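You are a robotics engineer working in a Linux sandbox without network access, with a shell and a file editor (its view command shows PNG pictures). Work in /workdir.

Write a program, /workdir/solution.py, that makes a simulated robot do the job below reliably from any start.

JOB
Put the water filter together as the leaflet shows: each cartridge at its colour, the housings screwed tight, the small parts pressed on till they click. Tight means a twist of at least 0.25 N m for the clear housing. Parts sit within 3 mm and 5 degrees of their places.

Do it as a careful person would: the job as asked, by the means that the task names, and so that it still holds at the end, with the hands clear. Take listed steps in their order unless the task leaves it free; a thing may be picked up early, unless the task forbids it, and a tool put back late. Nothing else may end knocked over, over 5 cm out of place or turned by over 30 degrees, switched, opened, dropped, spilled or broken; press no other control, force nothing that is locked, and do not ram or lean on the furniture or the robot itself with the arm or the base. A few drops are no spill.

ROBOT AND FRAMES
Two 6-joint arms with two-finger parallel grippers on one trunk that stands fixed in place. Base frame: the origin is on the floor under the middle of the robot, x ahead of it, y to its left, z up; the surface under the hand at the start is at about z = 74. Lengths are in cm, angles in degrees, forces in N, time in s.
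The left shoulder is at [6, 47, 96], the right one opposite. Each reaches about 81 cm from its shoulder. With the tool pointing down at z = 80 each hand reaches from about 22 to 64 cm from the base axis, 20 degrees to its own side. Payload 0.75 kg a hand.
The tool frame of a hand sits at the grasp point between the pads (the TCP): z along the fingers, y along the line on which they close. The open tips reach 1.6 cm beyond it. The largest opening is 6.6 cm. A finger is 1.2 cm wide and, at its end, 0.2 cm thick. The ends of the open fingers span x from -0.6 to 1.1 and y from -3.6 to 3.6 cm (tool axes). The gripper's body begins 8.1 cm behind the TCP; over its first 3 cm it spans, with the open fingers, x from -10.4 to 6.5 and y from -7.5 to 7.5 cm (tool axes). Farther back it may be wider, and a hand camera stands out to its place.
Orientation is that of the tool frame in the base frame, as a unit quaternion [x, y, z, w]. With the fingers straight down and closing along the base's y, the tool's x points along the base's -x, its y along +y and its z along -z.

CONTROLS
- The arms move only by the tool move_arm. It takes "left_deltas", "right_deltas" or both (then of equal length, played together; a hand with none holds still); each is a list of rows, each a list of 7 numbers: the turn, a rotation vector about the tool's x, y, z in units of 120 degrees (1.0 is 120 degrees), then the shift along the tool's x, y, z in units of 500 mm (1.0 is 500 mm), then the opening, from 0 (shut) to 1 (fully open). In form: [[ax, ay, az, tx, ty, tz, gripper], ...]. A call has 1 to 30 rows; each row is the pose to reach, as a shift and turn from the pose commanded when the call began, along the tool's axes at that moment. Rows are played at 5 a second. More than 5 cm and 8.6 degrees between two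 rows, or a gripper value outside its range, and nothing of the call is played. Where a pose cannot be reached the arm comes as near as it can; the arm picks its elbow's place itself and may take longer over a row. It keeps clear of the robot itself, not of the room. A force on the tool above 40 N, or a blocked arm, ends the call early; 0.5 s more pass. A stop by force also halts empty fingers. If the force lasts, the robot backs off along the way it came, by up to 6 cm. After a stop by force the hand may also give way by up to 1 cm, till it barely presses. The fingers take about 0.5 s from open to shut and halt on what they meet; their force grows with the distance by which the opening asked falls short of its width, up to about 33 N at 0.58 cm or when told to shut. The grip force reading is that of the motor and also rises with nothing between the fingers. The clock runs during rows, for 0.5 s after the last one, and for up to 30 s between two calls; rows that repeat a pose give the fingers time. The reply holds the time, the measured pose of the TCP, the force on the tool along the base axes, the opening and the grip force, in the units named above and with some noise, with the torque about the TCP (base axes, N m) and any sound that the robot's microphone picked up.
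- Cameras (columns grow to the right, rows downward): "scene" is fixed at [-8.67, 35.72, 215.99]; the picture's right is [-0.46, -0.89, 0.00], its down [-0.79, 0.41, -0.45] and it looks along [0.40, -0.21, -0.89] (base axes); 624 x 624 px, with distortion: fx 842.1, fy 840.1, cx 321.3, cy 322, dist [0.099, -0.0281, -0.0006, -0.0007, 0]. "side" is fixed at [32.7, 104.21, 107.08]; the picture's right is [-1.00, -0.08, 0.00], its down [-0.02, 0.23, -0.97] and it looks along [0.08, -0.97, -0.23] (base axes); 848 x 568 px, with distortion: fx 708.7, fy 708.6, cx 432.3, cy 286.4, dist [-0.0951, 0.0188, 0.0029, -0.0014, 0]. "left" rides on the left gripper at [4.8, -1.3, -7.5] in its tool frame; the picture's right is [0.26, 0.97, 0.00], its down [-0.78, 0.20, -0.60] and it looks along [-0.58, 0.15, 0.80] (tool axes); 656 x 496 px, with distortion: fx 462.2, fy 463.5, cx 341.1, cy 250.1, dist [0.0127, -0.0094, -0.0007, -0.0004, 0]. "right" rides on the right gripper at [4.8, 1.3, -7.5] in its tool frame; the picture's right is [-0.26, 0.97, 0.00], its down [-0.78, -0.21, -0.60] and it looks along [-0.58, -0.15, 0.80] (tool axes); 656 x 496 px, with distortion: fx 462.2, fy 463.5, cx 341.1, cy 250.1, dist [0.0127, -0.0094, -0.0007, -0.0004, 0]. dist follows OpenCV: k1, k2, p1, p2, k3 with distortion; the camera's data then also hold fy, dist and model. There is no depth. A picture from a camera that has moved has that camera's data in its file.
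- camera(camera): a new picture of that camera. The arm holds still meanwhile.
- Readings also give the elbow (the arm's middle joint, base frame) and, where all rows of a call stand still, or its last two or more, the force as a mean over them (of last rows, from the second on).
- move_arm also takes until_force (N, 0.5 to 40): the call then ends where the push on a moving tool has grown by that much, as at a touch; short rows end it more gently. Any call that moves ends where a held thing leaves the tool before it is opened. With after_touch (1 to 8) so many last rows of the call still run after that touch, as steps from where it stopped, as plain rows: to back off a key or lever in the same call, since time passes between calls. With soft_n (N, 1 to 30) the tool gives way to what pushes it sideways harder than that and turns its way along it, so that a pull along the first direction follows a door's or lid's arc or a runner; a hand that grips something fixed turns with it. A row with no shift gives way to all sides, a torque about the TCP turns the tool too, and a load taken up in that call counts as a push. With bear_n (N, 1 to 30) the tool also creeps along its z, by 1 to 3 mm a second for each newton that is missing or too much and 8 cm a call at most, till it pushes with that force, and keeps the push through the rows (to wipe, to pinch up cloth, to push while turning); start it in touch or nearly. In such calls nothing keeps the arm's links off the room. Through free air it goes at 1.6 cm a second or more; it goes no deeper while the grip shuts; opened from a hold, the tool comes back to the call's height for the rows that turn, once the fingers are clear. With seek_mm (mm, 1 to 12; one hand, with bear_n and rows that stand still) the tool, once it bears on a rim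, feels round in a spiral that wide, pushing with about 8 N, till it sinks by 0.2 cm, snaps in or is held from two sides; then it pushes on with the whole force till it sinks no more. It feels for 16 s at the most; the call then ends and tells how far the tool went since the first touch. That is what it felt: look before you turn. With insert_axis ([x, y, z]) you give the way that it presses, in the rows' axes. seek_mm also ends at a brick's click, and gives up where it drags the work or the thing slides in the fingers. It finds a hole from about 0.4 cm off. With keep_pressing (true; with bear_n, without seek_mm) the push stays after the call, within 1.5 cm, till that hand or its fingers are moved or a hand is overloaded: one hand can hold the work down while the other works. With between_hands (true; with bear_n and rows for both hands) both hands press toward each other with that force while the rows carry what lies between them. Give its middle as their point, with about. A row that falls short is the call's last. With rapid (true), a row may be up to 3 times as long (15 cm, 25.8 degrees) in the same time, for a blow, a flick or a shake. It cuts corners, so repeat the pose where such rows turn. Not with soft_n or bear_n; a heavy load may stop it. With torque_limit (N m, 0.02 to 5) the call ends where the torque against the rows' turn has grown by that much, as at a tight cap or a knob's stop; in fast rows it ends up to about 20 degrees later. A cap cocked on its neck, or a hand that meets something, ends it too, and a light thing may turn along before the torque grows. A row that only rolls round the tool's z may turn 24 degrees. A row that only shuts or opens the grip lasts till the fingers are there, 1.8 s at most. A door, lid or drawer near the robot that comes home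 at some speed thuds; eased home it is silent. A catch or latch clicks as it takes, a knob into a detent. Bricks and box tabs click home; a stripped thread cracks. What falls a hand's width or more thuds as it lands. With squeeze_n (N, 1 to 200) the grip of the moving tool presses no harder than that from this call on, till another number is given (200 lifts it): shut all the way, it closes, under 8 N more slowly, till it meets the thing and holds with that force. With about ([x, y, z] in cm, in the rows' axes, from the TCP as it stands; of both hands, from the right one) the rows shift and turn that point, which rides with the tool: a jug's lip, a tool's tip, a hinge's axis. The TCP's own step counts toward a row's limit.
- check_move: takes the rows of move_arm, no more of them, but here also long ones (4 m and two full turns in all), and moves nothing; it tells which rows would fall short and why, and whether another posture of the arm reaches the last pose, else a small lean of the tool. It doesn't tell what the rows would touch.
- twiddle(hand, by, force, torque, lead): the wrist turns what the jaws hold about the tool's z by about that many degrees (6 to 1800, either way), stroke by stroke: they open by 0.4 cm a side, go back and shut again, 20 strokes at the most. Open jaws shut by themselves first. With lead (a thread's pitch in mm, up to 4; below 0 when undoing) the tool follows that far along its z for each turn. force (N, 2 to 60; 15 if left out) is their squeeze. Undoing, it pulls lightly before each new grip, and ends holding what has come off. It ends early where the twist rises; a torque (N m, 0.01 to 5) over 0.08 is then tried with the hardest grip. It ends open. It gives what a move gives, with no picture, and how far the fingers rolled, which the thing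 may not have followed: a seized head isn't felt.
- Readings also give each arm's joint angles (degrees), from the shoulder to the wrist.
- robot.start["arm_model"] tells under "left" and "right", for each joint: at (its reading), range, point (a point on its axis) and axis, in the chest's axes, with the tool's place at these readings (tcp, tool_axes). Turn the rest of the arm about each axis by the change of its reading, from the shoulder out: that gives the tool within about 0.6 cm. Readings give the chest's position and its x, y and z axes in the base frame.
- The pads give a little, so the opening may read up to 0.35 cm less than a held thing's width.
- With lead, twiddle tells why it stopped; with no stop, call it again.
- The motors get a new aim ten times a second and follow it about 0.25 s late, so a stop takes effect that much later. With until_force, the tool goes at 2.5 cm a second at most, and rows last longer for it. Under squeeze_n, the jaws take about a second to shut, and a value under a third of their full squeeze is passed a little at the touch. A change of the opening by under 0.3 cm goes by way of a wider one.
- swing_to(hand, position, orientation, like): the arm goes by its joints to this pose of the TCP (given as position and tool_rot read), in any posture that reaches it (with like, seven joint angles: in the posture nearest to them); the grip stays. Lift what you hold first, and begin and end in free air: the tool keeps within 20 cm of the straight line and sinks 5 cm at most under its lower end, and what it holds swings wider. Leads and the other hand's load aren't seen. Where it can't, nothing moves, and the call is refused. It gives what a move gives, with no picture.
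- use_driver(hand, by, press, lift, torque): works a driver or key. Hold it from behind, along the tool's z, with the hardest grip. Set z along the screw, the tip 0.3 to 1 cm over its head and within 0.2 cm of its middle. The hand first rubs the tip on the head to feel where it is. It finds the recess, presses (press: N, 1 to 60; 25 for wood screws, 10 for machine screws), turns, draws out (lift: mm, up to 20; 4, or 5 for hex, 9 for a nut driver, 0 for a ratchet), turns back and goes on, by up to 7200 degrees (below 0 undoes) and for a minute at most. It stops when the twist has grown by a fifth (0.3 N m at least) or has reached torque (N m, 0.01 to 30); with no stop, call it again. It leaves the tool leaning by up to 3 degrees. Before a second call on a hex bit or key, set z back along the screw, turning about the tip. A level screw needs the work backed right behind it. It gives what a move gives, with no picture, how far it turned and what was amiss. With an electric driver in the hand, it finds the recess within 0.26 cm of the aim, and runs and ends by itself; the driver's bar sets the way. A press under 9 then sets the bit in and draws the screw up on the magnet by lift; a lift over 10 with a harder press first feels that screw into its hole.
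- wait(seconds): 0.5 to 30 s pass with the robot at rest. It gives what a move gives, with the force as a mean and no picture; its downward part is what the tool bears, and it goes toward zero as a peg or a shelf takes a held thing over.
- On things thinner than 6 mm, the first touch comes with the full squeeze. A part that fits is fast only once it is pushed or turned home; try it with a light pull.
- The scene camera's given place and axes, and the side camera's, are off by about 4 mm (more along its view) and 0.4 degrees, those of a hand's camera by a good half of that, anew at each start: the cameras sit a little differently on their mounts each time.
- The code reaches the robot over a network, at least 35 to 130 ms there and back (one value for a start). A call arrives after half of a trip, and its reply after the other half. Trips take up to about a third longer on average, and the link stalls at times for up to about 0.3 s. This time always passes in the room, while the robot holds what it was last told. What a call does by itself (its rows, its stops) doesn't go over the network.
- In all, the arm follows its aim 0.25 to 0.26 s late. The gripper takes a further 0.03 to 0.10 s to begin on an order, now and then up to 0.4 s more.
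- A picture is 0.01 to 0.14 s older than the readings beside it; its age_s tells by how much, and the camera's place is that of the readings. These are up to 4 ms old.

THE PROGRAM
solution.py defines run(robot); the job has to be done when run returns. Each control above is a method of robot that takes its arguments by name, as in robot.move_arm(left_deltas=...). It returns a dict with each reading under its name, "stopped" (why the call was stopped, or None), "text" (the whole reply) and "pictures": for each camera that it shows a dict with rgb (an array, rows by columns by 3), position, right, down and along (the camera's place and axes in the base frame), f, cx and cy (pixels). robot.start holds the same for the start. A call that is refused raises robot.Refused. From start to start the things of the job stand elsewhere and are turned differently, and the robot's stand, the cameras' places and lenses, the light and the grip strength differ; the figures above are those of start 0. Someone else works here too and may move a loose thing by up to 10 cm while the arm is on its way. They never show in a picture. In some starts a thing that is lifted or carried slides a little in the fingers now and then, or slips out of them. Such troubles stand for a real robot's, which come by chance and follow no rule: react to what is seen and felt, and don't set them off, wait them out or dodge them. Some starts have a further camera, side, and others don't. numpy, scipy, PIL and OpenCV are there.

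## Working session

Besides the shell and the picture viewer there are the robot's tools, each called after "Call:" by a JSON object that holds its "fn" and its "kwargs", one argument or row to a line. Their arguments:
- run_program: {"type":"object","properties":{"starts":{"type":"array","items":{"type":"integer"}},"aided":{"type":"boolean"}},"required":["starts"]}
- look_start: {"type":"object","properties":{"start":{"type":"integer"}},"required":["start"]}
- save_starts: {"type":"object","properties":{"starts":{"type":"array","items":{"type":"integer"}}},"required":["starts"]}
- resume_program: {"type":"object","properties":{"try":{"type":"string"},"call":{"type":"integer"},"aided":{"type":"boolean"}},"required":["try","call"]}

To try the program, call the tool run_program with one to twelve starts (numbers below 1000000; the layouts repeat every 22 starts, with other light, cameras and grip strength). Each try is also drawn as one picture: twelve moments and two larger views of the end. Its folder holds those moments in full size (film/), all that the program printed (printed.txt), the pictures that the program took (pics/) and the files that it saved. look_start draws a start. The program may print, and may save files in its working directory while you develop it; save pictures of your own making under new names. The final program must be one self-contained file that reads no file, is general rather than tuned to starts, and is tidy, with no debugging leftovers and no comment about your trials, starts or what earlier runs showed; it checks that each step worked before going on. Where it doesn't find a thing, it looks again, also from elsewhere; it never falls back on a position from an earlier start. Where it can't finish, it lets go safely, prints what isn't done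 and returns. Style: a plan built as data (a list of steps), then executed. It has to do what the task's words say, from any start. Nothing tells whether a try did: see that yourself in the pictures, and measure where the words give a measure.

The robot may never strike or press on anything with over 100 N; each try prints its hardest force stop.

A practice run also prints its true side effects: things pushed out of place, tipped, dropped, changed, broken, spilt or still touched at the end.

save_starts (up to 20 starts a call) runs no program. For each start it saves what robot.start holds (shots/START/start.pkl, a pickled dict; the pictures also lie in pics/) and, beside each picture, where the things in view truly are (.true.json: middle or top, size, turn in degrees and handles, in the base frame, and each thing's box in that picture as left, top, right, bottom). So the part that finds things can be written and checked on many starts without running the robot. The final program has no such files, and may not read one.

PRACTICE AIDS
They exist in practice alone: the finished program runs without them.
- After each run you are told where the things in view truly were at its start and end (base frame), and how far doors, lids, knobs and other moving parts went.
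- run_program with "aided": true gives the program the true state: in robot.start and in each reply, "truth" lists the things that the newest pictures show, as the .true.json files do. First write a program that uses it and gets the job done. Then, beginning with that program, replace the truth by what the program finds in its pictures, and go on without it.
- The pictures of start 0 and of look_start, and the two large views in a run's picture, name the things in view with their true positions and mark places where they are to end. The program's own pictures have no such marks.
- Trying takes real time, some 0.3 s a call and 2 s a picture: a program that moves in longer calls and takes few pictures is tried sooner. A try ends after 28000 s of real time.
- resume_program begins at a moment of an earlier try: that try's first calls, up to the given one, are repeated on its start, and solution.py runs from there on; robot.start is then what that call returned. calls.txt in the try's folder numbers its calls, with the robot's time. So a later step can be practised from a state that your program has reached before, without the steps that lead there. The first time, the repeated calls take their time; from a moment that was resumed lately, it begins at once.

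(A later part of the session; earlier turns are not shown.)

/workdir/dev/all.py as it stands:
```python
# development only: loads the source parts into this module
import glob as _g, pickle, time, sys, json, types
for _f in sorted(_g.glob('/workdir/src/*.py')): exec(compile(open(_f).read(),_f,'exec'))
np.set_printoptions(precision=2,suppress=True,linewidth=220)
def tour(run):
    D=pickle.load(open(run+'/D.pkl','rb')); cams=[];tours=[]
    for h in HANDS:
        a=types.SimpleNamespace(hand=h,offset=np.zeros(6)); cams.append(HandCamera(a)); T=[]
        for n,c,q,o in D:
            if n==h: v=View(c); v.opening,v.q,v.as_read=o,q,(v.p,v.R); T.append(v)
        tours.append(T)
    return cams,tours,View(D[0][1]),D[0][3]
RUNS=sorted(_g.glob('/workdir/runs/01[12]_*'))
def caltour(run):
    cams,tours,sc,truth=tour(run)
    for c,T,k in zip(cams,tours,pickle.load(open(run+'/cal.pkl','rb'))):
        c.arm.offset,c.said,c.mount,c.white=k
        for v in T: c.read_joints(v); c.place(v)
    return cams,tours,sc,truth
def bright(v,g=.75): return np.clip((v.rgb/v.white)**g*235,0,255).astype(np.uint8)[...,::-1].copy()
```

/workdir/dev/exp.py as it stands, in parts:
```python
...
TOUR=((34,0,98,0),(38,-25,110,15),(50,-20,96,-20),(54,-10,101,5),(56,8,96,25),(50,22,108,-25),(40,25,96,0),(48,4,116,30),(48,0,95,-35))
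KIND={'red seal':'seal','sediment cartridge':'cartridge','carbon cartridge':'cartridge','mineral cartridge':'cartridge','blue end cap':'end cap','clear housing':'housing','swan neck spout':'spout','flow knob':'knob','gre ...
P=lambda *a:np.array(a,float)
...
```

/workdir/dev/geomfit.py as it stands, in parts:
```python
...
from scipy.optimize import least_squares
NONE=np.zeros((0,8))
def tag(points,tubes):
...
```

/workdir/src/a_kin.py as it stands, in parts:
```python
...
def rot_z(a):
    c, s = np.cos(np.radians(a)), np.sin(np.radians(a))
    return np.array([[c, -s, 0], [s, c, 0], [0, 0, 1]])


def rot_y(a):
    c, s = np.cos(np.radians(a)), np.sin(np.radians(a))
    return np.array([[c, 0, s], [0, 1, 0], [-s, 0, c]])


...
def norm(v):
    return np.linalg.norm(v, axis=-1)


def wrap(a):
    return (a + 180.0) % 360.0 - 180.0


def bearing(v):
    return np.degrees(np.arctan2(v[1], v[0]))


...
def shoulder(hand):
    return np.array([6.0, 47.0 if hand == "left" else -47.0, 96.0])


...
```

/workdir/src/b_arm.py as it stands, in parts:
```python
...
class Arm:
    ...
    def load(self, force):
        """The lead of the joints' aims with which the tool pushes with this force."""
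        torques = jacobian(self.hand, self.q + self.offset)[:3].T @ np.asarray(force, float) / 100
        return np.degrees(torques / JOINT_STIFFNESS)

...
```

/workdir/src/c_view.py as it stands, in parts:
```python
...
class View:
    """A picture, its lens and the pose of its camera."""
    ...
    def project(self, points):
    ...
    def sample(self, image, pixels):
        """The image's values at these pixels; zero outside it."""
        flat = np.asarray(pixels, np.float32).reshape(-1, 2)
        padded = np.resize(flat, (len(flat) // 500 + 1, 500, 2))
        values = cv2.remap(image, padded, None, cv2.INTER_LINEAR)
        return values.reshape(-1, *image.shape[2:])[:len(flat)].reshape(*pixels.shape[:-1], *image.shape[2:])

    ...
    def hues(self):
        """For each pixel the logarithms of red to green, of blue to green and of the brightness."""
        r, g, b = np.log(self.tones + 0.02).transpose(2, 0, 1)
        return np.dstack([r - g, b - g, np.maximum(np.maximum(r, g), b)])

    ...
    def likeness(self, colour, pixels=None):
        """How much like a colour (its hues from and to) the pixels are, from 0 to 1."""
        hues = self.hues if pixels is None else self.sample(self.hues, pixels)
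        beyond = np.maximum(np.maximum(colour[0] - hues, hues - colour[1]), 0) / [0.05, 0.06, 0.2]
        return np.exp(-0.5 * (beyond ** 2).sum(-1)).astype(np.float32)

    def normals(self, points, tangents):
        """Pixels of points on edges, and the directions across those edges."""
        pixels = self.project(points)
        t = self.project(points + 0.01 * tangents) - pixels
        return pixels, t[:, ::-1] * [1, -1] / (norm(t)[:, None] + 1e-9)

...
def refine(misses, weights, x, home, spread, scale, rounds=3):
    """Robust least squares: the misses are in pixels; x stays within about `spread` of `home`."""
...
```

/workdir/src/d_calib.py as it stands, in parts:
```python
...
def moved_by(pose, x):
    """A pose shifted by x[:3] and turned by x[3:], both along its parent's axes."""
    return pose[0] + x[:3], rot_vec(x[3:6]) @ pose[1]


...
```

View /workdir/pics/s.png

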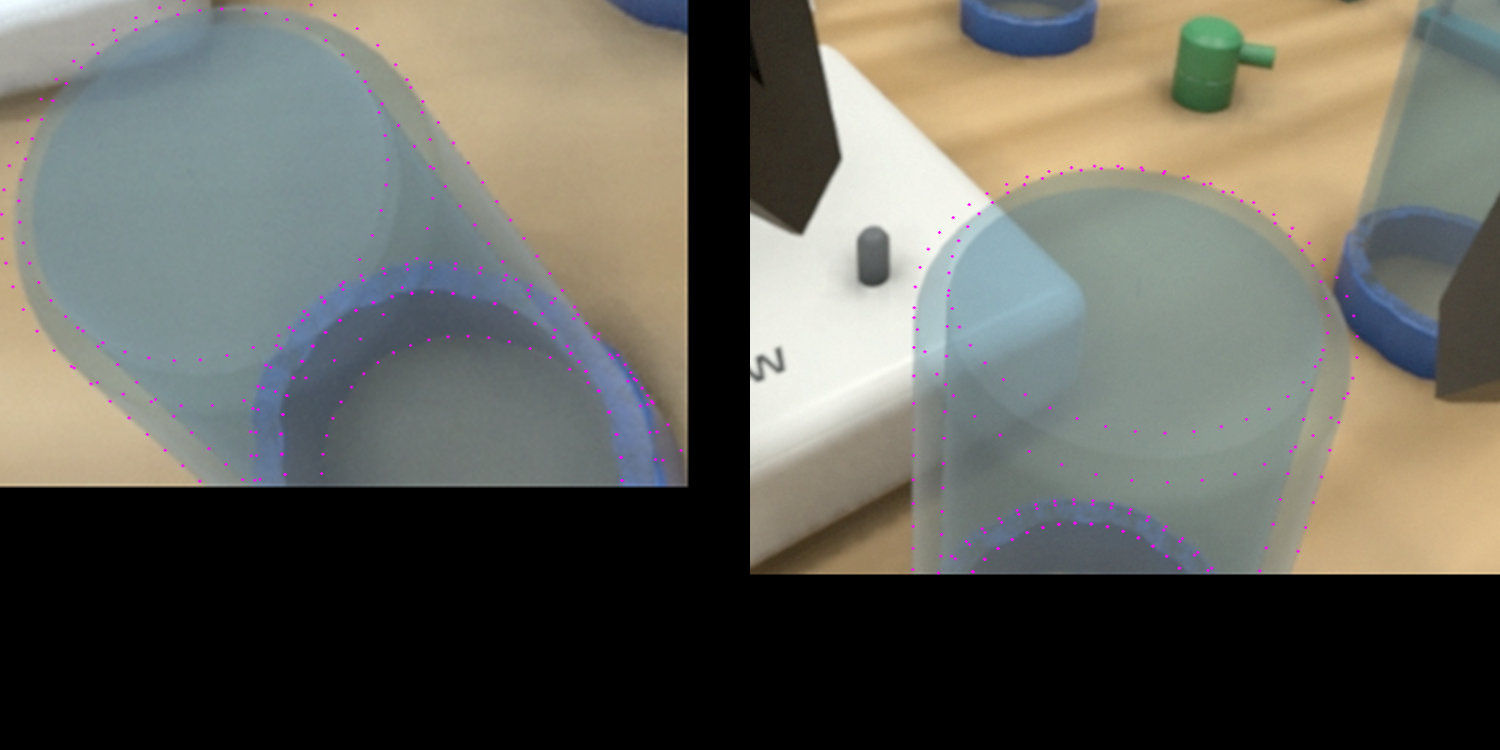

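```bash
cd /workdir; cat > src/e_shape.py <<'E'


# ---------------------------------------------------------------- shapes in pictures
# A shape is a list of tubes, a row each: one end (3), the other end (3), outer radius, inner radius,
# whether its ends show as edges, and whether it hides what is behind it.

def upright(low, high, outer, inner=0.0, at=(0.0, 0.0), ends=True, opaque=True):
    return [*at, low, *at, high, outer, inner, ends, opaque]


def placed(tubes, pose):
    p, R = pose
    return np.c_[p + tubes[:, :3] @ R.T, p + tubes[:, 3:6] @ R.T, tubes[:, 6:]]


def within(frame, pose):
    """A pose given in a frame, in that frame's parent."""
    return frame[0] + frame[1] @ pose[0], frame[1] @ pose[1]


def relative(frame, pose):
    return frame[1].T @ (pose[0] - frame[0]), frame[1].T @ pose[1]


def unit(v):
    return v / (norm(v)[..., None] + 1e-12)


def circle(axis, count):
    """Unit vectors round an axis."""
    first = unit(np.cross(axis, [0.21, 0.97, 0.11]))
    a = np.linspace(0, 2 * np.pi, count, endpoint=False)[:, None]
    return np.cos(a) * first + np.sin(a) * np.cross(axis, first)


def grid(*ranges):
    """All combinations of values about zero, for ranges given as (half their width, step)."""
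    marks = [np.arange(-int(half / step + 1e-6), int(half / step + 1e-6) + 1) * step for half, step in ranges]
    return np.stack(np.meshgrid(*marks, indexing="ij"), -1).reshape(-1, len(ranges))


def hidden(points, eye, tubes, skin=0.02):
    """Which points lie behind or in a tube as seen from the eye."""
    tubes = tubes[tubes[:, 9] > 0]
    axis, length = unit(tubes[:, 3:6] - tubes[:, :3]), norm(tubes[:, 3:6] - tubes[:, :3])
    start, way = points[:, None] - tubes[:, :3], (eye - points)[:, None]
    s_along, w_along = (start * axis).sum(-1), (way * axis).sum(-1) + 1e-9
    start, way = start - s_along[..., None] * axis, way - w_along[..., None] * axis
    ends = np.array([skin - s_along, length - skin - s_along]) / w_along
    speed = (way ** 2).sum(-1) + 1e-9
    nearest = -(start * way).sum(-1) / speed
    gap = ((start + nearest[..., None] * way) ** 2).sum(-1)
    outer, inner = (np.sqrt(np.maximum(r ** 2 - gap, 0) / speed)
                    for r in (tubes[:, 6] - skin, (tubes[:, 7] + skin) * (tubes[:, 7] > 0)))
    enter = np.maximum(np.maximum(ends.min(0), nearest - outer), 0)
    leave = np.minimum(np.minimum(ends.max(0), nearest + outer), 1)
    return ((leave > enter) & ((enter < nearest - inner) | (leave > nearest + inner))).any(1)


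def visible(view, points, tubes):
    seen = ((points - view.p) @ view.R[:, 2] > 2) & (view.sample(view.clear, view.project(points)) > 0.99)
    seen[seen] = ~hidden(points[seen], view.p, tubes)
    return seen


def outline(view, tubes, others, spacing=7):
    """Points on the edges of tubes that the view can see, and the edges' directions there."""
    points, tangents = [np.zeros((0, 3))], [np.zeros((0, 3))]
    for tube in tubes:
        a, b, outer, inner = tube[:3], tube[3:6], tube[6], tube[7]
        axis, to_eye = unit(b - a), view.p - (a + b) / 2
        per_cm = view.focal[0] / norm(to_eye) / spacing
        for radius in (outer, inner)[:int(tube[8]) * (1 + (inner > 0))]:
            round_ = circle(axis, int(np.clip(6.3 * radius * per_cm, 10, 48)))
            points += [a + radius * round_, b + radius * round_]
            tangents += [np.cross(axis, round_)] * 2
        flat = to_eye - axis * (to_eye @ axis)
        if norm(flat) > outer * 1.05:
            lean = outer / norm(flat)
            count = int(np.clip(norm(b - a) * per_cm, 1, 16))
            spine = a + (b - a) * (np.arange(count)[:, None] + 0.5) / count
            for side in (-1, 1):
                points.append(spine + outer * (lean * unit(flat) + side * np.sqrt(1 - lean ** 2)
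                                               * np.cross(axis, unit(flat))))
                tangents.append(np.tile(axis, (count, 1)))
    points, tangents = np.vstack(points), np.vstack(tangents)
    seen = visible(view, points, np.vstack([tubes, others]))
    return points[seen], tangents[seen]


def skin(tubes, inset=0.0):
    """Points spread over the outside of tubes, or that far inside them."""
    points = []
    for tube in tubes:
        a, b, outer, inner = tube[:3], tube[3:6], tube[6], tube[7]
        round_ = circle(unit(b - a), int(np.clip(6 * outer, 5, 14)))
        count = int(np.ceil(norm(b - a) / 1.5))
        radius = max(outer - inset, (outer + inner) / 2)
        points += [a + (b - a) * (k + 0.5) / count + radius * round_ for k in range(count)]
        points += [end + (outer + inner) / 2 * round_[::2] for end in (a, b)]
    return np.vstack(points)


def edge_scores(view, tubes, others, shifts, blur):
    """How well the edges of the tubes lie on edges of the picture, for each of many shifts."""
    points, tangents = outline(view, tubes, others, 2.5 * blur)
    if len(points) < 5:
        return np.zeros(len(shifts))
    across = view.normals(points, tangents)[1]
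    doubled = np.c_[across[:, 0] ** 2 - across[:, 1] ** 2, 2 * across[:, 0] * across[:, 1]]
    every = len(points) // 120 + 1
    pixels = view.project(points[::every] + shifts[:, None])
    low = np.clip(pixels.min((0, 1)).astype(int) - 12, 0, view.size - 2)
    high = np.clip(pixels.max((0, 1)).astype(int) + 12, low + 2, view.size)
    grain = cv2.GaussianBlur(view.grain[low[1]:high[1], low[0]:high[0]], (0, 0), blur)
    return (view.sample(grain, pixels - low) * doubled[::every]).sum((1, 2)) / (pixels.shape[1] + 4)


def colour_scores(view, tubes, others, shifts, colour):
    """How much of the tubes has their colour in the picture, for each of many shifts; 0.5 where none shows."""
    points = skin(tubes, 0.2)
    points = points[visible(view, points, others)]
    points = points[::len(points) // 30 + 1]
    if len(points) < 3:
        return np.full(len(shifts), 0.5)
    return view.likeness(colour, view.project(points + shifts[:, None])).mean(1)


def fit_shape(tubes, pose, views, others, spread, reaches=(5, 3, 2), frames=None):
    """Adjusts a shape's pose to the edges in the views; also tells which share of its edge points fits.
    With frames, the pose is in a frame that stood elsewhere in each view, such as a tool's."""
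    x, spread = np.zeros(6), np.array(spread, float)
    frames = frames or [(np.zeros(3), np.eye(3))] * len(views)
    for reach in reaches:
        marks = []
        for view, frame in zip(views, frames):
            p, R = within(frame, moved_by(pose, x))
            points, tangents = outline(view, placed(tubes, (p, R)), others)
            if len(points):
                pixels, across = view.normals(points, tangents)
                found, weights = view.edges(pixels, across, reach)
                marks.append((view, frame, (points - p) @ R, pixels + across * found[:, None], across, weights))
        if not marks:
            return pose, 0.0

        def misses(x):
            return np.concatenate([((view.project(p + points @ R.T) - pixels) * across).sum(1)
                                   for view, frame, points, pixels, across, _ in marks
                                   for p, R in [within(frame, moved_by(pose, x))]])

        weights = np.concatenate([mark[-1] for mark in marks])
        x, _ = refine(misses, weights * 0.3, x, np.zeros(6), spread, reach * 0.6)
    return moved_by(pose, x), float((weights * (np.abs(misses(x)) < 1.2)).sum() / (len(weights) + 12))
E
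cat > src/f_parts.py <<'E'


# ---------------------------------------------------------------- the filter
# A part's origin is the middle of its underside; the base's is the middle of its top, with x along it.

BASE_SIZE = np.array([35.0, 14.0, 3.6])
SOCKETS = [(-12.0, 2.5), (-3.5, 2.5), (5.0, 2.5)]
POSTS = {"elbow": (-15.0, -4.6), "drain cap": (0.8, -4.8), "spout": (13.5, 3.0), "knob": (13.5, -4.0)}
BASE_SHAPE = np.array(
    [upright(0, 1.37, 2.35, 2.0, at) for at in SOCKETS]
    + [upright(0.2, 1.5, 0.48, 0, at, ends=False) for at in SOCKETS]
    + [upright(0, 1.1, radius, 0, at) for at, radius in zip(POSTS.values(), (0.46, 0.39, 0.57, 0.33))])
SWAN_NECK = ([(0, 0, 3.0)] + [(3 - 3 * np.cos(a), 0, 12.1 + 3 * np.sin(a)) for a in np.linspace(0, np.pi, 7)]
             + [(6, 0, 11)])
SHAPES = {name: np.array(tubes, float) for name, tubes in {
    "seal": [upright(0, 0.38, 2.93, 2.42)],
    "cartridge": [upright(0, 7.8, 1.95, 0.66)],
    "end cap": [upright(0, 0.85, 0.55), upright(0.85, 1.15, 1.7), upright(1.15, 2.28, 0.87)],
    "housing": [upright(0, 1.5, 2.87, 2.4), upright(1.5, 9.7, 2.78, ends=False, opaque=False),
                upright(1.5, 9.3, 2.42, opaque=False)],
    "drain cap": [upright(0, 1.98, 0.97), upright(1.98, 2.16, 0.78)],
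    "elbow": [upright(0, 2.79, 1.17), upright(2.79, 3.08, 0.9), [1.1, 0, 2.19, 2.4, 0, 2.19, 0.43, 0, 1, 1]],
    "spout": [upright(0, 2.85, 1.75)] + [[*a, *b, 0.42, 0, 0, 1] for a, b in itertools.pairwise(SWAN_NECK)],
    "knob": [upright(0, 2.15, 1.46), upright(2.15, 2.47, 1.15)]}.items()}
NOTHING = np.zeros((0, 10))
RACK_HEIGHT = 1.6

# Colours as ranges of View.hues.
COLOURS = {name: np.array(hues).T for name, hues in {
    "red": [(0.55, 1.4), (-0.45, 0.0), (-1.8, 0.3)],
    "orange": [(0.42, 0.8), (-0.8, -0.36), (-1.4, 0.3)],
    "yellow": [(0.1, 0.45), (-1.8, -0.7), (-1.2, 0.3)],
    "green": [(-0.9, -0.35), (-0.7, -0.2), (-1.7, 0.2)],
    "blue": [(-1.0, -0.28), (0.38, 1.1), (-1.7, 0.3)],
    "clear": [(-0.4, -0.04), (-0.08, 0.4), (-1.5, -0.3)],
    "black": [(-0.1, 0.12), (-0.16, 0.14), (-2.8, -1.0)],
    "white": [(-0.04, 0.09), (-0.14, 0.06), (-0.7, 0.3)],
    "chrome": [(-0.1, 0.3), (-0.45, 0.12), (-2.5, 0.5)],
    "wood": [(0.15, 0.27), (-0.42, -0.24), (-0.55, 0.1)],
    "brown": [(0.14, 0.36), (-0.45, -0.15), (-2.0, -0.7)]}.items()}
WOOD = np.array([0.83, 0.685, 0.515])  # the table against the white of the base
PARTS = ([("seal", "red")] * 3 + [("cartridge", colour) for colour in ("orange", "black", "white")]
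         + [("housing", "clear")] * 3 + [("end cap", "blue")] * 3
         + [("drain cap", "yellow"), ("elbow", "green"), ("knob", "black"), ("spout", "chrome")])
POINTED = ("elbow", "spout")


class Part:
    def __init__(self, kind, colour):
        self.kind, self.colour, self.shape = kind, colour, SHAPES[kind]
        self.name = f"{colour} {kind}"
        self.pose = None  # in the room while it is loose and known
        self.seat = None  # on the base once it is fitted


def resting(shape, R, at, floor):
    """The pose in which a shape with this turn rests on a floor, its middle over a spot."""
    tubes = placed(shape, (np.zeros(3), R))
    slope = norm(unit(tubes[:, 3:6] - tubes[:, :3])[:, :2])
    lowest = (np.minimum(tubes[:, 2], tubes[:, 5]) - tubes[:, 6] * slope).min()
    return np.r_[np.asarray(at)[:2] - middle(shape, (np.zeros(3), R))[:2], floor - lowest], R


def middle(shape, pose):
    return pose[0] + pose[1][:, 2] * shape[:, 5].max() / 2
E
cat > src/g_find.py <<'E'


# ---------------------------------------------------------------- finding things

WORK_AREA = np.array([[21.0, -56.0], [84.0, 66.0]])


def table_spots(step, area=WORK_AREA, z=TABLE):
    return np.c_[area.mean(0) + grid(*[(half, step) for half in (area[1] - area[0]) / 2]).reshape(-1, 2)] @ np.eye(2, 3) + UP * z


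def white_of(views):
    """The colour in which these views show white, going by the table's wood."""
    spots, colours = table_spots(1.0, np.array([[24.0, -35.0], [55.0, 45.0]])), []
    for view in views:
        colours.append(view.sample(view.rgb, view.project(spots[visible(view, spots, NOTHING)])))
    colours = np.vstack(colours).astype(float) + 1
    warmth = np.log(colours[:, 0] / colours[:, 2])
    warm = colours[warmth > np.percentile(warmth, 35)]
    return np.median(warm[warm[:, 0] > 0.75 * np.percentile(warm[:, 0], 70)], 0) / WOOD


def find_base(view):
    """The rough pose of the white base in a view from above, for either way round."""
    step, best = 0.5, (-np.inf,)
    spots = table_spots(step, np.array([[25.0, -50.0], [95.0, 50.0]]), TABLE + BASE_SIZE[2])
    white = view.likeness(COLOURS["white"], view.project(spots)).reshape(-1, int(100 / step) + 1)
    offsets = grid((22, step), (22, step))
    for yaw in range(0, 180, 3):
        beyond = (np.abs(offsets @ rot_z(yaw)[:2, :2]) - BASE_SIZE[:2] / 2).max(1)
        inside, round_ = beyond < 0, (beyond > 1.2) & (beyond < 3.5)
        kernel = (inside / inside.sum() - round_ / round_.sum()).reshape(int(44 / step) + 1, -1)
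        score = cv2.filter2D(white, -1, kernel.astype(np.float32), borderType=cv2.BORDER_CONSTANT)
        best = max(best, (score.max(), yaw, score.argmax()))
    return [(spots[best[2]], rot_z(best[1] + turn)) for turn in (0, 180)]


def fit_base(guesses, views, others, wide):
    """The base's pose near one of the guesses that suits the views best, and how well it does."""
    found = []
    for (p, R), turn in itertools.product(guesses, np.arange(-2, 3) * wide):
        pose, shifts = (p, rot_z(turn) @ R), grid((wide, wide / 7), (wide, wide / 7), (0, 1))
        scores = sum(edge_scores(view, placed(BASE_SHAPE, pose), others, shifts,
                                 max(0.8, wide / 7 * view.focal[0] / norm(view.p - p) / 2)) for view in views)
        found.append((scores.max(), p + shifts[scores.argmax()], pose[1]))
    found.sort(key=lambda item: -item[0])
    return max((fit_shape(BASE_SHAPE, item[1:], views, others, [0.3, 0.3, 0.3, 0.002, 0.002, 1.0], (8, 5, 3, 2))
                for item in found[:2]), key=lambda fit: fit[1])


def stances(kind, toppled):
    """The turns in which a part can rest on the table: standing, or else toppled."""
    if not toppled:
        return [rot_z(yaw) for yaw in (range(0, 360, 15) if kind in POINTED else [0])]
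    if kind == "spout":
        return [rot_z(yaw) @ rot_y(94) @ rot_z(roll) for yaw in range(0, 360, 10) for roll in (-90, 90)]
    pitches = {"seal": (), "end cap": (34, 126)}.get(kind, (90,))
    rolls = (-100, 180, 100) if kind == "elbow" else (0,)
    turns = [rot_z(yaw) @ rot_y(pitch) @ rot_z(roll)
             for pitch in pitches for yaw in range(0, 360, 15) for roll in rolls]
    return turns + [R @ rot_y(180) for R in stances(kind, False) if kind not in ("seal", "cartridge")]


def part_scores(part, pose, views, others, shifts, step):
    """How well the part explains the views for each of many shifts that lie `step` apart."""
    tubes, total = placed(part.shape, pose), 0
    for view in views:
        blur = np.clip(0.45 * step * view.focal[0] / norm(view.p - pose[0]), 0.8, 6)
        edges = edge_scores(view, tubes, others, shifts, blur) * max(1, blur / 2) ** 0.7
        total += (np.maximum(edges, 0) + 0.1) * colour_scores(view, tubes, others, shifts, COLOURS[part.colour])
    return total / len(views)


def sightings(part, view, others, spots, toppled=False):
    """Poses near the spots in which the part may rest, going by a view from above; the best come first."""
    floors = (TABLE + RACK_HEIGHT,) if part.kind == "seal" and not toppled else (TABLE,)
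    turns = stances(part.kind, toppled) or [np.eye(3)]
    mark = resting(part.shape, turns[0], (0, 0), floors[0])
    mark = mark[0] + mark[1] @ [part.shape[0, 7] + 0.25, 0, part.shape[0, 5] * 0.9]
    near = cv2.dilate(view.likeness(COLOURS[part.colour]) * view.clear, np.ones((5, 5)))
    spots = spots[view.sample(near, view.project(spots * [1, 1, 0] + mark)) > 0.5]
    tiles, found = np.unique(spots[:, :2] // 14, axis=0, return_inverse=True)[1], []
    for tile in np.unique(tiles):
        here = spots[tiles == tile]
        centre = here.mean(0)
        poses = [resting(part.shape, R, centre, floors[0]) for R in turns]
        scores = np.array([part_scores(part, pose, [view], others, here - centre, 0.35) for pose in poses])
        best, turn = scores.max(0), scores.argmax(0)
        while best.max() > 0.12:
            k = best.argmax()
            found.append((best[k], (poses[turn[k]][0] + here[k] - centre, turns[turn[k]])))
            best[norm(here - here[k]) < 3] = 0
    return sorted(found, key=lambda item: -item[0])
E
cat > dev/fd.py <<'E'
from geomfit import *
NAME={'red seal':('seal','red'),'sediment cartridge':('cartridge','white'),'carbon cartridge':('cartridge','black'),'mineral cartridge':('cartridge','orange'),'blue end cap':('end cap','blue'),'clear housing':('housing','clear'),'swan neck spout':('spout','chrome'),'flow knob':('knob','black'),'green inlet elbow':('elbow','green')}
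def scenes():
    for r in RUNS+['/workdir/runs/013_start4']:
        D=pickle.load(open(r+'/D.pkl','rb')); yield r[-8:],View(D[0][1]),D[0][3]
if __name__=='__main__':
  for name,v,truth in scenes():
    t0=time.time(); v.white=white_of([v]); g=find_base(v); pose,q=fit_base(g,[v],NOTHING,1.8); b=[t for t in truth if 'base' in t['name']][0]
    top=v.sample(v.tones,v.project(pose[0]+grid((15,1),(6,1),(0,1))@pose[1].T))
    print(name,'base',pose[0]-b['centre'],round(wrap(bearing(pose[1][:,0])-b['yaw']),1),round(q,2),np.median(top,0),round(time.time()-t0,1))
    v.p=v.p+(np.r_[b['centre'][:2],77.6]-pose[0])*[1,1,0]
    spots=table_spots(.35); spots=spots[np.minimum(norm((spots-shoulder('left'))[:,:2]),norm((spots-shoulder('right'))[:,:2]))<80]
    spots=spots[(np.abs((spots-pose[0])@pose[1])[:,:2]-BASE_SIZE[:2]/2).max(1)>.5]
    for k in dict.fromkeys(PARTS):
        t0=time.time(); part=Part(*k); S=sightings(part,v,NOTHING,spots); T=[t for t in truth if NAME.get(t['name'])==k]; o=''; last=[]
        for s,p in S[:40]:
            if any(norm(p[0]-l)<3 for l in last): continue
            last.append(p[0])
            d=min([norm(p[0][:2]+(p[1][:2,0]*2.3 if k[0]=='spout' else 0)-t['centre'][:2]) for t in T]+[99])
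            o+=f' {s:.2f}'+(f'(ok{d:.1f})' if d<1.5 else f'@{p[0][0]:.0f},{p[0][1]:.0f}')
            if len(last)>=PARTS.count(k)+2: break
        print('   ',part.name.ljust(17),f'{time.time()-t0:.1f}s',o)
E
cd dev; sed -i 's/NONE=np.zeros((0,8))/NONE=np.zeros((0,10))/' geomfit.py; python3 fd.py
```

```text
1_start0 base [ 0.17 -0.31  0.94] -0.8 0.79 [0.98 1.01 1.07] 0.2
    red seal          0.0s  0.86(ok0.2) 0.85(ok0.5) 0.85(ok0.3)
    orange cartridge  0.0s  0.79(ok0.3) 0.13@57,28
    black cartridge   0.1s  0.81(ok0.3) 0.28@21,17 0.26@43,1
    white cartridge   0.2s  0.72(ok0.1) 0.40@72,2 0.40@74,23
    clear housing     0.2s  0.80(ok0.1) 0.76(ok0.1) 0.75(ok0.2) 0.23@72,2 0.21@49,-16
    blue end cap      0.0s  0.74(ok0.1) 0.74(ok0.2) 0.72(ok0.2) 0.19@76,-9 0.15@61,-18
    yellow drain cap  0.0s  0.76@38,-20
    green elbow       0.4s  0.63(ok0.6)
    black knob        0.1s  0.55@49,27 0.46(ok0.3) 0.37@46,-12
    chrome spout      16.6s  0.55@72,-16 0.55(ok0.7) 0.49@57,23
2_start1 base [-0.05  0.4   0.86] -0.1 0.75 [0.96 0.98 1.  ] 0.2
    red seal          0.0s  0.84(ok0.1) 0.83(ok0.0) 0.79(ok0.3)
    orange cartridge  0.0s  0.73(ok0.0)
    black cartridge   0.1s  0.82(ok0.2) 0.36@22,60 0.29@22,63
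    white cartridge   0.2s  0.81(ok0.2) 0.43@25,65 0.39@75,18
    clear housing     0.2s  0.78(ok0.5) 0.77(ok0.0) 0.67(ok0.0) 0.32@21,61 0.28@24,66
    blue end cap      0.0s  0.75(ok0.4) 0.72(ok0.1) 0.69(ok0.3)
    yellow drain cap  0.0s  0.73@48,-24
    green elbow       0.3s  0.63(ok0.5)
    black knob        0.1s  0.77(ok0.3) 0.63@67,23 0.40@64,22
    chrome spout      19.7s  0.57@21,-0 0.57@32,50 0.56(ok0.3)
_start11 base [ 0.94 -0.17  0.73] 0.4 0.79 [0.99 1.01 1.03] 0.2
    red seal          0.0s  0.90(ok0.3) 0.87(ok0.4) 0.87(ok0.4)
    orange cartridge  0.0s  0.85(ok0.2)
    black cartridge   0.1s  0.95(ok0.4) 0.24@65,-17 0.22@56,-18
    white cartridge   0.1s  0.82(ok0.1) 0.44@59,-9 0.38@80,16
    clear housing     0.1s  0.75(ok0.3) 0.70(ok0.1) 0.63(ok0.2) 0.28@57,-48 0.20@55,-23
    blue end cap      0.0s  0.74(ok0.3) 0.73(ok0.4) 0.70(ok0.3)
    yellow drain cap  0.0s  0.83@55,9
    green elbow       0.2s  0.64(ok0.5)
    black knob        0.1s  0.92(ok0.3) 0.56@57,39 0.35@57,36
    chrome spout      17.3s  0.64@49,61 0.64@47,-41 0.62@49,58
2_start2 base [0.55 0.83 0.96] 0.1 0.74 [1.   1.02 1.08] 0.2
    red seal          0.0s  0.86(ok0.3) 0.85(ok0.4) 0.84(ok0.4)
    orange cartridge  0.0s  0.83(ok0.1)
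    black cartridge   0.1s  0.89(ok0.2) 0.29@60,-24 0.28@47,-24
    white cartridge   0.2s  0.75(ok0.2) 0.40@75,12 0.37@74,-50
    clear housing     0.2s  0.75(ok0.1) 0.73(ok0.2) 0.71(ok0.1) 0.26@50,-28 0.25@75,6
    blue end cap      0.0s  0.76(ok0.1) 0.75(ok0.2) 0.71(ok0.1)
    yellow drain cap  0.0s  0.88@36,-4
    green elbow       0.3s  0.70(ok0.5)
    black knob        0.1s  0.70(ok0.3) 0.60@51,33 0.41@49,30
    chrome spout      18.0s  0.66@22,-38 0.64@22,-41 0.63@74,-10
2_start8 base [-0.18 -0.93  1.04] 0.0 0.77 [0.95 0.97 1.02] 0.2
    red seal          0.0s  0.88(ok0.4) 0.88(ok0.4) 0.85(ok0.6) 0.12@67,34
    orange cartridge  0.0s  0.81(ok0.3)
    black cartridge   0.1s  0.85(ok0.2) 0.19@44,-10 0.18@54,-18
    white cartridge   0.2s  0.82(ok0.3) 0.41@72,6 0.38@73,28
    clear housing     0.2s  0.81(ok0.3) 0.80(ok0.4) 0.76(ok0.4) 0.25@79,-56 0.24@74,5
    blue end cap      0.0s  0.78(ok0.2) 0.78(ok0.2) 0.76(ok0.3) 0.14@62,-15
    yellow drain cap  0.0s  0.81@63,-32
    green elbow       0.3s  0.73(ok0.6)
    black knob        0.1s  0.78(ok0.3) 0.55@55,33 0.40@51,33
    chrome spout      17.8s  0.56@55,28 0.54@84,30 0.51@28,-36
2_start9 base [0.1  0.07 0.78] 0.6 0.76 [0.96 0.97 1.01] 0.2
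    red seal          0.0s  0.85(ok0.1) 0.85(ok0.1) 0.83(ok0.3)
    orange cartridge  0.0s  0.78(ok0.1)
    black cartridge   0.1s  0.76(ok0.2) 0.31@37,-31 0.22@50,-46
    white cartridge   0.1s  0.76(ok0.1) 0.43@77,-12 0.33@77,-17
    clear housing     0.1s  0.75(ok0.3) 0.75(ok0.2) 0.74(ok0.2) 0.25@77,-13 0.22@55,-50
    blue end cap      0.0s  0.71(ok0.1) 0.65(ok0.3) 0.54(ok0.2) 0.14@81,-22
    yellow drain cap  0.0s  0.78@44,-23
    green elbow       0.2s  0.57(ok0.8)
    black knob        0.1s  0.75(ok0.1) 0.55@62,13 0.38@51,-49
    chrome spout      15.3s  0.61@76,-29 0.55(ok0.2) 0.50@62,14
3_start4 base [ 0.34 -0.01  0.99] -0.3 0.79 [1.   1.02 1.06] 0.2
    red seal          0.0s  0.88(ok0.3) 0.88(ok0.2) 0.86(ok0.2)
    orange cartridge  0.0s  0.87(ok0.2) 0.13@64,31
    black cartridge   0.1s  0.83(ok0.4) 0.26@47,-18 0.20@45,-3
    white cartridge   0.1s  0.77(ok0.3) 0.45@45,-4 0.44@73,-49
    clear housing     0.1s  0.74(ok0.3) 0.74(ok0.2) 0.74(ok0.3) 0.32@73,6 0.16@73,-3
    blue end cap      0.0s  0.73(ok0.4) 0.72(ok0.1) 0.67(ok0.2)
    yellow drain cap  0.0s  0.78@35,-2
    green elbow       0.4s  0.74(ok0.5)
    black knob        0.1s  0.76(ok0.2) 0.57@36,29 0.28@74,6
    chrome spout      17.8s  0.66@69,-4 0.63@69,-1 0.63@69,-7
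```

```bash
cd /workdir; ls; ls src dev runs; wc -l src/*.py dev/*.py
```

```text
dev
pics
runs
shots
solution.py
src
start0
tbl.py
dev:
__pycache__
all.py
ba.py
basefit.py
cal.py
cal3.pkl
colours.py
exp.py
fd.py
fingers.pkl
fingers.py
fingers2.py
fit.py
fit2.py
geo.py
geomfit.py
grip.py
hook.py
kin.py
lay.py
mv.py
partfit.py
plot.py
s3.py
sh.py
sheet.py
t.py

runs:
002_start1
004_start0
005_start0
006_start0
007_start3
008_start3
009_start25
009_start3
009_start47
010_start25
010_start3
011_start0
012_start1
012_start11
012_start2
012_start8
012_start9
013_start4
014_start4
015_start4
016_start4
017_start4
018_start4
019_start4
020_start4
021_start4
022_start4
023_start4

src:
a_kin.py
b_arm.py
c_view.py
d_calib.py
e_shape.py
f_parts.py
g_find.py
  111 src/a_kin.py
  126 src/b_arm.py
  103 src/c_view.py
  167 src/d_calib.py
  153 src/e_shape.py
   65 src/f_parts.py
   93 src/g_find.py
   20 dev/all.py
   69 dev/ba.py
   23 dev/basefit.py
    7 dev/cal.py
   36 dev/colours.py
  101 dev/exp.py
   22 dev/fd.py
   29 dev/fingers.py
   18 dev/fingers2.py
   39 dev/fit.py
   54 dev/fit2.py
   10 dev/geo.py
   41 dev/geomfit.py
   29 dev/grip.py
   27 dev/hook.py
   43 dev/kin.py
   20 dev/lay.py
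   51 dev/mv.py
   23 dev/partfit.py
    7 dev/plot.py
   26 dev/s3.py
    8 dev/sh.py
   11 dev/sheet.py
   26 dev/t.py
 1558 total
```

```bash
cd /workdir; cat src/a_kin.py src/b_arm.py
```

```text
import copy
import functools
import itertools

import cv2
import numpy as np
from scipy.linalg import block_diag
from scipy.sparse import coo_matrix
from scipy.sparse.csgraph import connected_components
from scipy.spatial.transform import Rotation

# ---------------------------------------------------------------- kinematics
# Lengths are in cm, angles in degrees, forces in N. A pose is (position, rotation matrix).

TABLE = 74.0
UP = np.array([0.0, 0.0, 1.0])
HANDS = ("left", "right")
UPPER_ARM, ARM_CRANK, FOREARM, TOOL_LENGTH = 30.594, 11.31, 30.0, 20.0
JOINT_LOW = np.array([-150.0, -60.0, 16.0, -160.0, 8.0, -165.0])
JOINT_HIGH = np.array([150.0, 68.0, 160.0, 160.0, 122.0, 165.0])
JOINT_STOP = np.array([170.0, 69.8, 168.0, 170.0, 126.0, 169.8])
JOINT_STIFFNESS = np.array([43.0, 265.0, 227.0, 10.0, 37.0, 10.4])  # N m per rad
FULL_OPENING = 6.6


def rot_z(a):
    c, s = np.cos(np.radians(a)), np.sin(np.radians(a))
    return np.array([[c, -s, 0], [s, c, 0], [0, 0, 1]])


def rot_y(a):
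    c, s = np.cos(np.radians(a)), np.sin(np.radians(a))
    return np.array([[c, 0, s], [0, 1, 0], [-s, 0, c]])


def rot_vec(v):
    return cv2.Rodrigues(np.radians(np.asarray(v, float)))[0]


def turn_of(R):
    return Rotation.from_matrix(R).as_rotvec(degrees=True)


def norm(v):
    return np.linalg.norm(v, axis=-1)


def wrap(a):
    return (a + 180.0) % 360.0 - 180.0


def bearing(v):
    return np.degrees(np.arctan2(v[1], v[0]))


def heading(a):
    return rot_z(a)[:, 0]


def tool_rot(azimuth, tilt=0.0):
    """Fingers down, then swung up by tilt toward the azimuth; they close level, the camera is below."""
    return rot_z(azimuth) @ rot_y(180.0 - tilt)


def shoulder(hand):
    return np.array([6.0, 47.0 if hand == "left" else -47.0, 96.0])


def chain(hand, q):
    """The tool's pose, and a point and the axis of each joint."""
    s = shoulder(hand)
    waist = rot_z(q[0])
    elbow = s + UPPER_ARM * (waist @ rot_y(q[1] + ARM_CRANK))[:, 2]
    fore = waist @ rot_y(q[1] + q[2])
    wrist = elbow + FOREARM * fore[:, 2]
    rolled = fore @ rot_z(q[3])
    bent = rolled @ rot_y(q[4])
    R = bent @ rot_z(q[5])
    points = np.array([s, s, elbow, wrist, wrist, wrist])
    axes = np.array([UP, waist[:, 1], waist[:, 1], fore[:, 2], rolled[:, 1], bent[:, 2]])
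    return wrist + TOOL_LENGTH * R[:, 2], R, points, axes


def forward(hand, q):
    return chain(hand, q)[:2]


def jacobian(hand, q):
    """Shift (cm) and turn (rad) of the tool for one radian of each joint."""
    p, _, points, axes = chain(hand, q)
    return np.vstack([np.cross(axes, p - points).T, axes.T])


def inverse(hand, p, R):
    """Joint angles for a pose, or None where the arm is too short."""
    w = p - TOOL_LENGTH * R[:, 2] - shoulder(hand)
    out = np.hypot(w[0], w[1])
    cosine = (out ** 2 + w[2] ** 2 - UPPER_ARM ** 2 - FOREARM ** 2) / (2 * UPPER_ARM * FOREARM)
    if abs(cosine) > 1:
        return None
    bend = np.arccos(cosine)
    lean = np.arctan2(out, w[2]) - np.arctan2(FOREARM * np.sin(bend), UPPER_ARM + FOREARM * cosine)
    q0, q1, q2 = bearing(w), np.degrees(lean) - ARM_CRANK, np.degrees(bend) + ARM_CRANK
    M = (rot_z(q0) @ rot_y(q1 + q2)).T @ R
    wrist = np.degrees([np.arctan2(M[1, 2], M[0, 2]), np.arccos(np.clip(M[2, 2], -1, 1)),
                        np.arctan2(M[2, 1], -M[2, 0])])
    return np.r_[q0, q1, q2, wrist]


class Trouble(Exception):
    """A step did not work as it should."""


# ---------------------------------------------------------------- one arm

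class Arm:
    """Moves one arm in true poses: the joints' zero errors, their sag and their friction are allowed for."""

    def __init__(self, robot, hand):
        self.robot, self.hand = robot, hand
        self.offset = np.zeros(6)  # true joint angles less their readings
        self.bias = np.zeros(6)  # what the model of sag and friction has been seen to miss
        self.way = np.zeros(6)  # the side from which each joint last arrived
        self.sounds = []
        self.read(robot.start)
        self.aim = self.q.copy()
        self.grip = 1.0

    def read(self, reply):
        j = reply[self.hand + "_joint angles"]
        side = -1.0 if self.hand == "left" else 1.0
        q = np.array([side * j[0], j[1], j[3], side * j[4], j[5], side * j[6]])
        J = np.radians(jacobian(self.hand, q)[:3])
        miss = np.array(reply[self.hand + "_position"]) - forward(self.hand, q)[0]
        self.q = q + J.T @ np.linalg.solve(J @ J.T + 0.1 * np.eye(3), miss)
        self.opening = reply[self.hand + "_opening"]
        self.force = np.array(reply[self.hand + "_contact_force"])
        self.torque = np.array(reply[self.hand + "_torque"])

    @property
    def pose(self):
        return forward(self.hand, self.q + self.offset)

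    def solve(self, p, R):
        """The readings at which the tool truly has this pose, or None if they are out of range."""
        q = inverse(self.hand, np.asarray(p, float), R)
        if q is None:
            return None
        q = q - self.offset
        return q if np.all(q >= JOINT_LOW) and np.all(q <= JOINT_HIGH) else None

    def aim_for(self, q, way):
        """The aim that brings the joints to q against gravity and friction."""
        out = norm((chain(self.hand, q)[2][3] - shoulder(self.hand))[:2])
        sag = np.array([0, 0.0265 * out, 0.35, 0, 0.004 * out, 0])
        slack = np.array([0.17, 0.2 + 0.0125 * out, 0.32, 0.13, 0.12, 0.08])
        return q - sag + way * slack + self.bias

    def swing(self, p, R):
        """Goes through free air to a pose as read, after which the command is known exactly."""
        self.read(self.robot.swing_to(hand=self.hand, position=[float(v) for v in p],
                                      orientation=Rotation.from_matrix(R).as_quat().tolist()))
        self.aim, self.bias = inverse(self.hand, p, R), np.zeros(6)

    def send(self, aims, grip=None, **options):
        """Plays a row for each set of joint aims, more where they lie far apart; tells if all were played."""
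        self.grip = self.grip if grip is None else grip
        steps, last = [], self.aim
        for aim in aims:
            aim = np.minimum(aim, JOINT_STOP)
            steps += self.arc(last, aim, 4.8, 8.2)
            last = aim
        for k in range(0, len(steps), 30):
            p0, R0 = forward(self.hand, self.aim)
            poses = [forward(self.hand, aim) for aim in steps[k:k + 30]]
            rows = [[float(v) for v in (*turn_of(R0.T @ R) / 120, *R0.T @ (p - p0) / 50, self.grip)]
                    for p, R in poses]
            reply = self.robot.move_arm(**{self.hand + "_deltas": rows}, **options)
            self.read(reply)
            self.sounds += [line for line in reply["text"].splitlines() if "sound" in line]
            if reply["stopped"]:
                self.aim = self.q.copy()
                return False
            self.aim = steps[k:k + 30][-1]
        return True

    def follow(self, path, rest=0, **options):
        """Follows a list of joint readings, a row each, with the aim kept ahead by the friction."""
        aims, last = [], self.q
        for q in path:
            self.way = np.clip(0.5 * self.way + (q - last) / 0.12, -1, 1)
            aims.append(self.aim_for(q, self.way))
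            last = q
        return self.send(aims + aims[-1:] * rest, **options)

    def line(self, start, end, step=3.8, turn=6.5):
        """Joint readings along a straight line between two poses, or None if it leaves the arm's reach."""
        (p0, R0), (p1, R1) = start, end
        v = turn_of(R0.T @ R1)
        count = int(np.ceil(max(norm(p1 - p0) / step, norm(v) / turn, 1)))
        path = [self.solve(p0 + (p1 - p0) * t, R0 @ rot_vec(v * t)) for t in np.arange(1, count + 1) / count]
        return None if any(q is None for q in path) else path

    def arc(self, q0, q1, step=3.8, turn=6.5):
        """Joint readings that run evenly from one posture to another."""
        marks = np.linspace(0, 1, 2 + int(np.abs(q1 - q0).max() / 4))
        poses = [forward(self.hand, q0 + (q1 - q0) * t) for t in marks]
        least = np.abs(q1 - q0).max() / (len(marks) - 1) / (1.8 * turn) + 1e-6
        cost = [max(norm(b[0] - a[0]) / step, norm(turn_of(a[1].T @ b[1])) / turn, least)
                for a, b in itertools.pairwise(poses)]
        done = np.r_[0, np.cumsum(cost)]
        count = int(np.ceil(done[-1]))
        return [q0 + (q1 - q0) * t for t in np.interp(np.arange(1, count + 1) / count * done[-1], done, marks)]

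    def error(self, p, R):
        here, turned = self.pose
        return p - here, turn_of(R @ turned.T)

    def settle(self, p, R, across=0.09, height=0.2, tries=4):
        """Corrects the pose in free air till it is within the tolerances."""
        q = self.solve(p, R)
        for _ in range(tries):
            shift, turn = self.error(p, R)
            if q is None or norm(shift[:2]) < across and abs(shift[2]) < height and norm(turn) < 1.0:
                return
            miss = q - self.q
            self.bias += 0.5 * miss
            self.way = np.where(np.abs(miss) > 0.1, np.sign(miss), self.way)
            self.send([self.aim_for(q, self.way)] * 2)

    def load(self, force):
        """The lead of the joints' aims with which the tool pushes with this force."""
        torques = jacobian(self.hand, self.q + self.offset)[:3].T @ np.asarray(force, float) / 100
        return np.degrees(torques / JOINT_STIFFNESS)

    def set_grip(self, width, **options):
        self.send([self.aim], min(width / FULL_OPENING, 1.0), **options)
```

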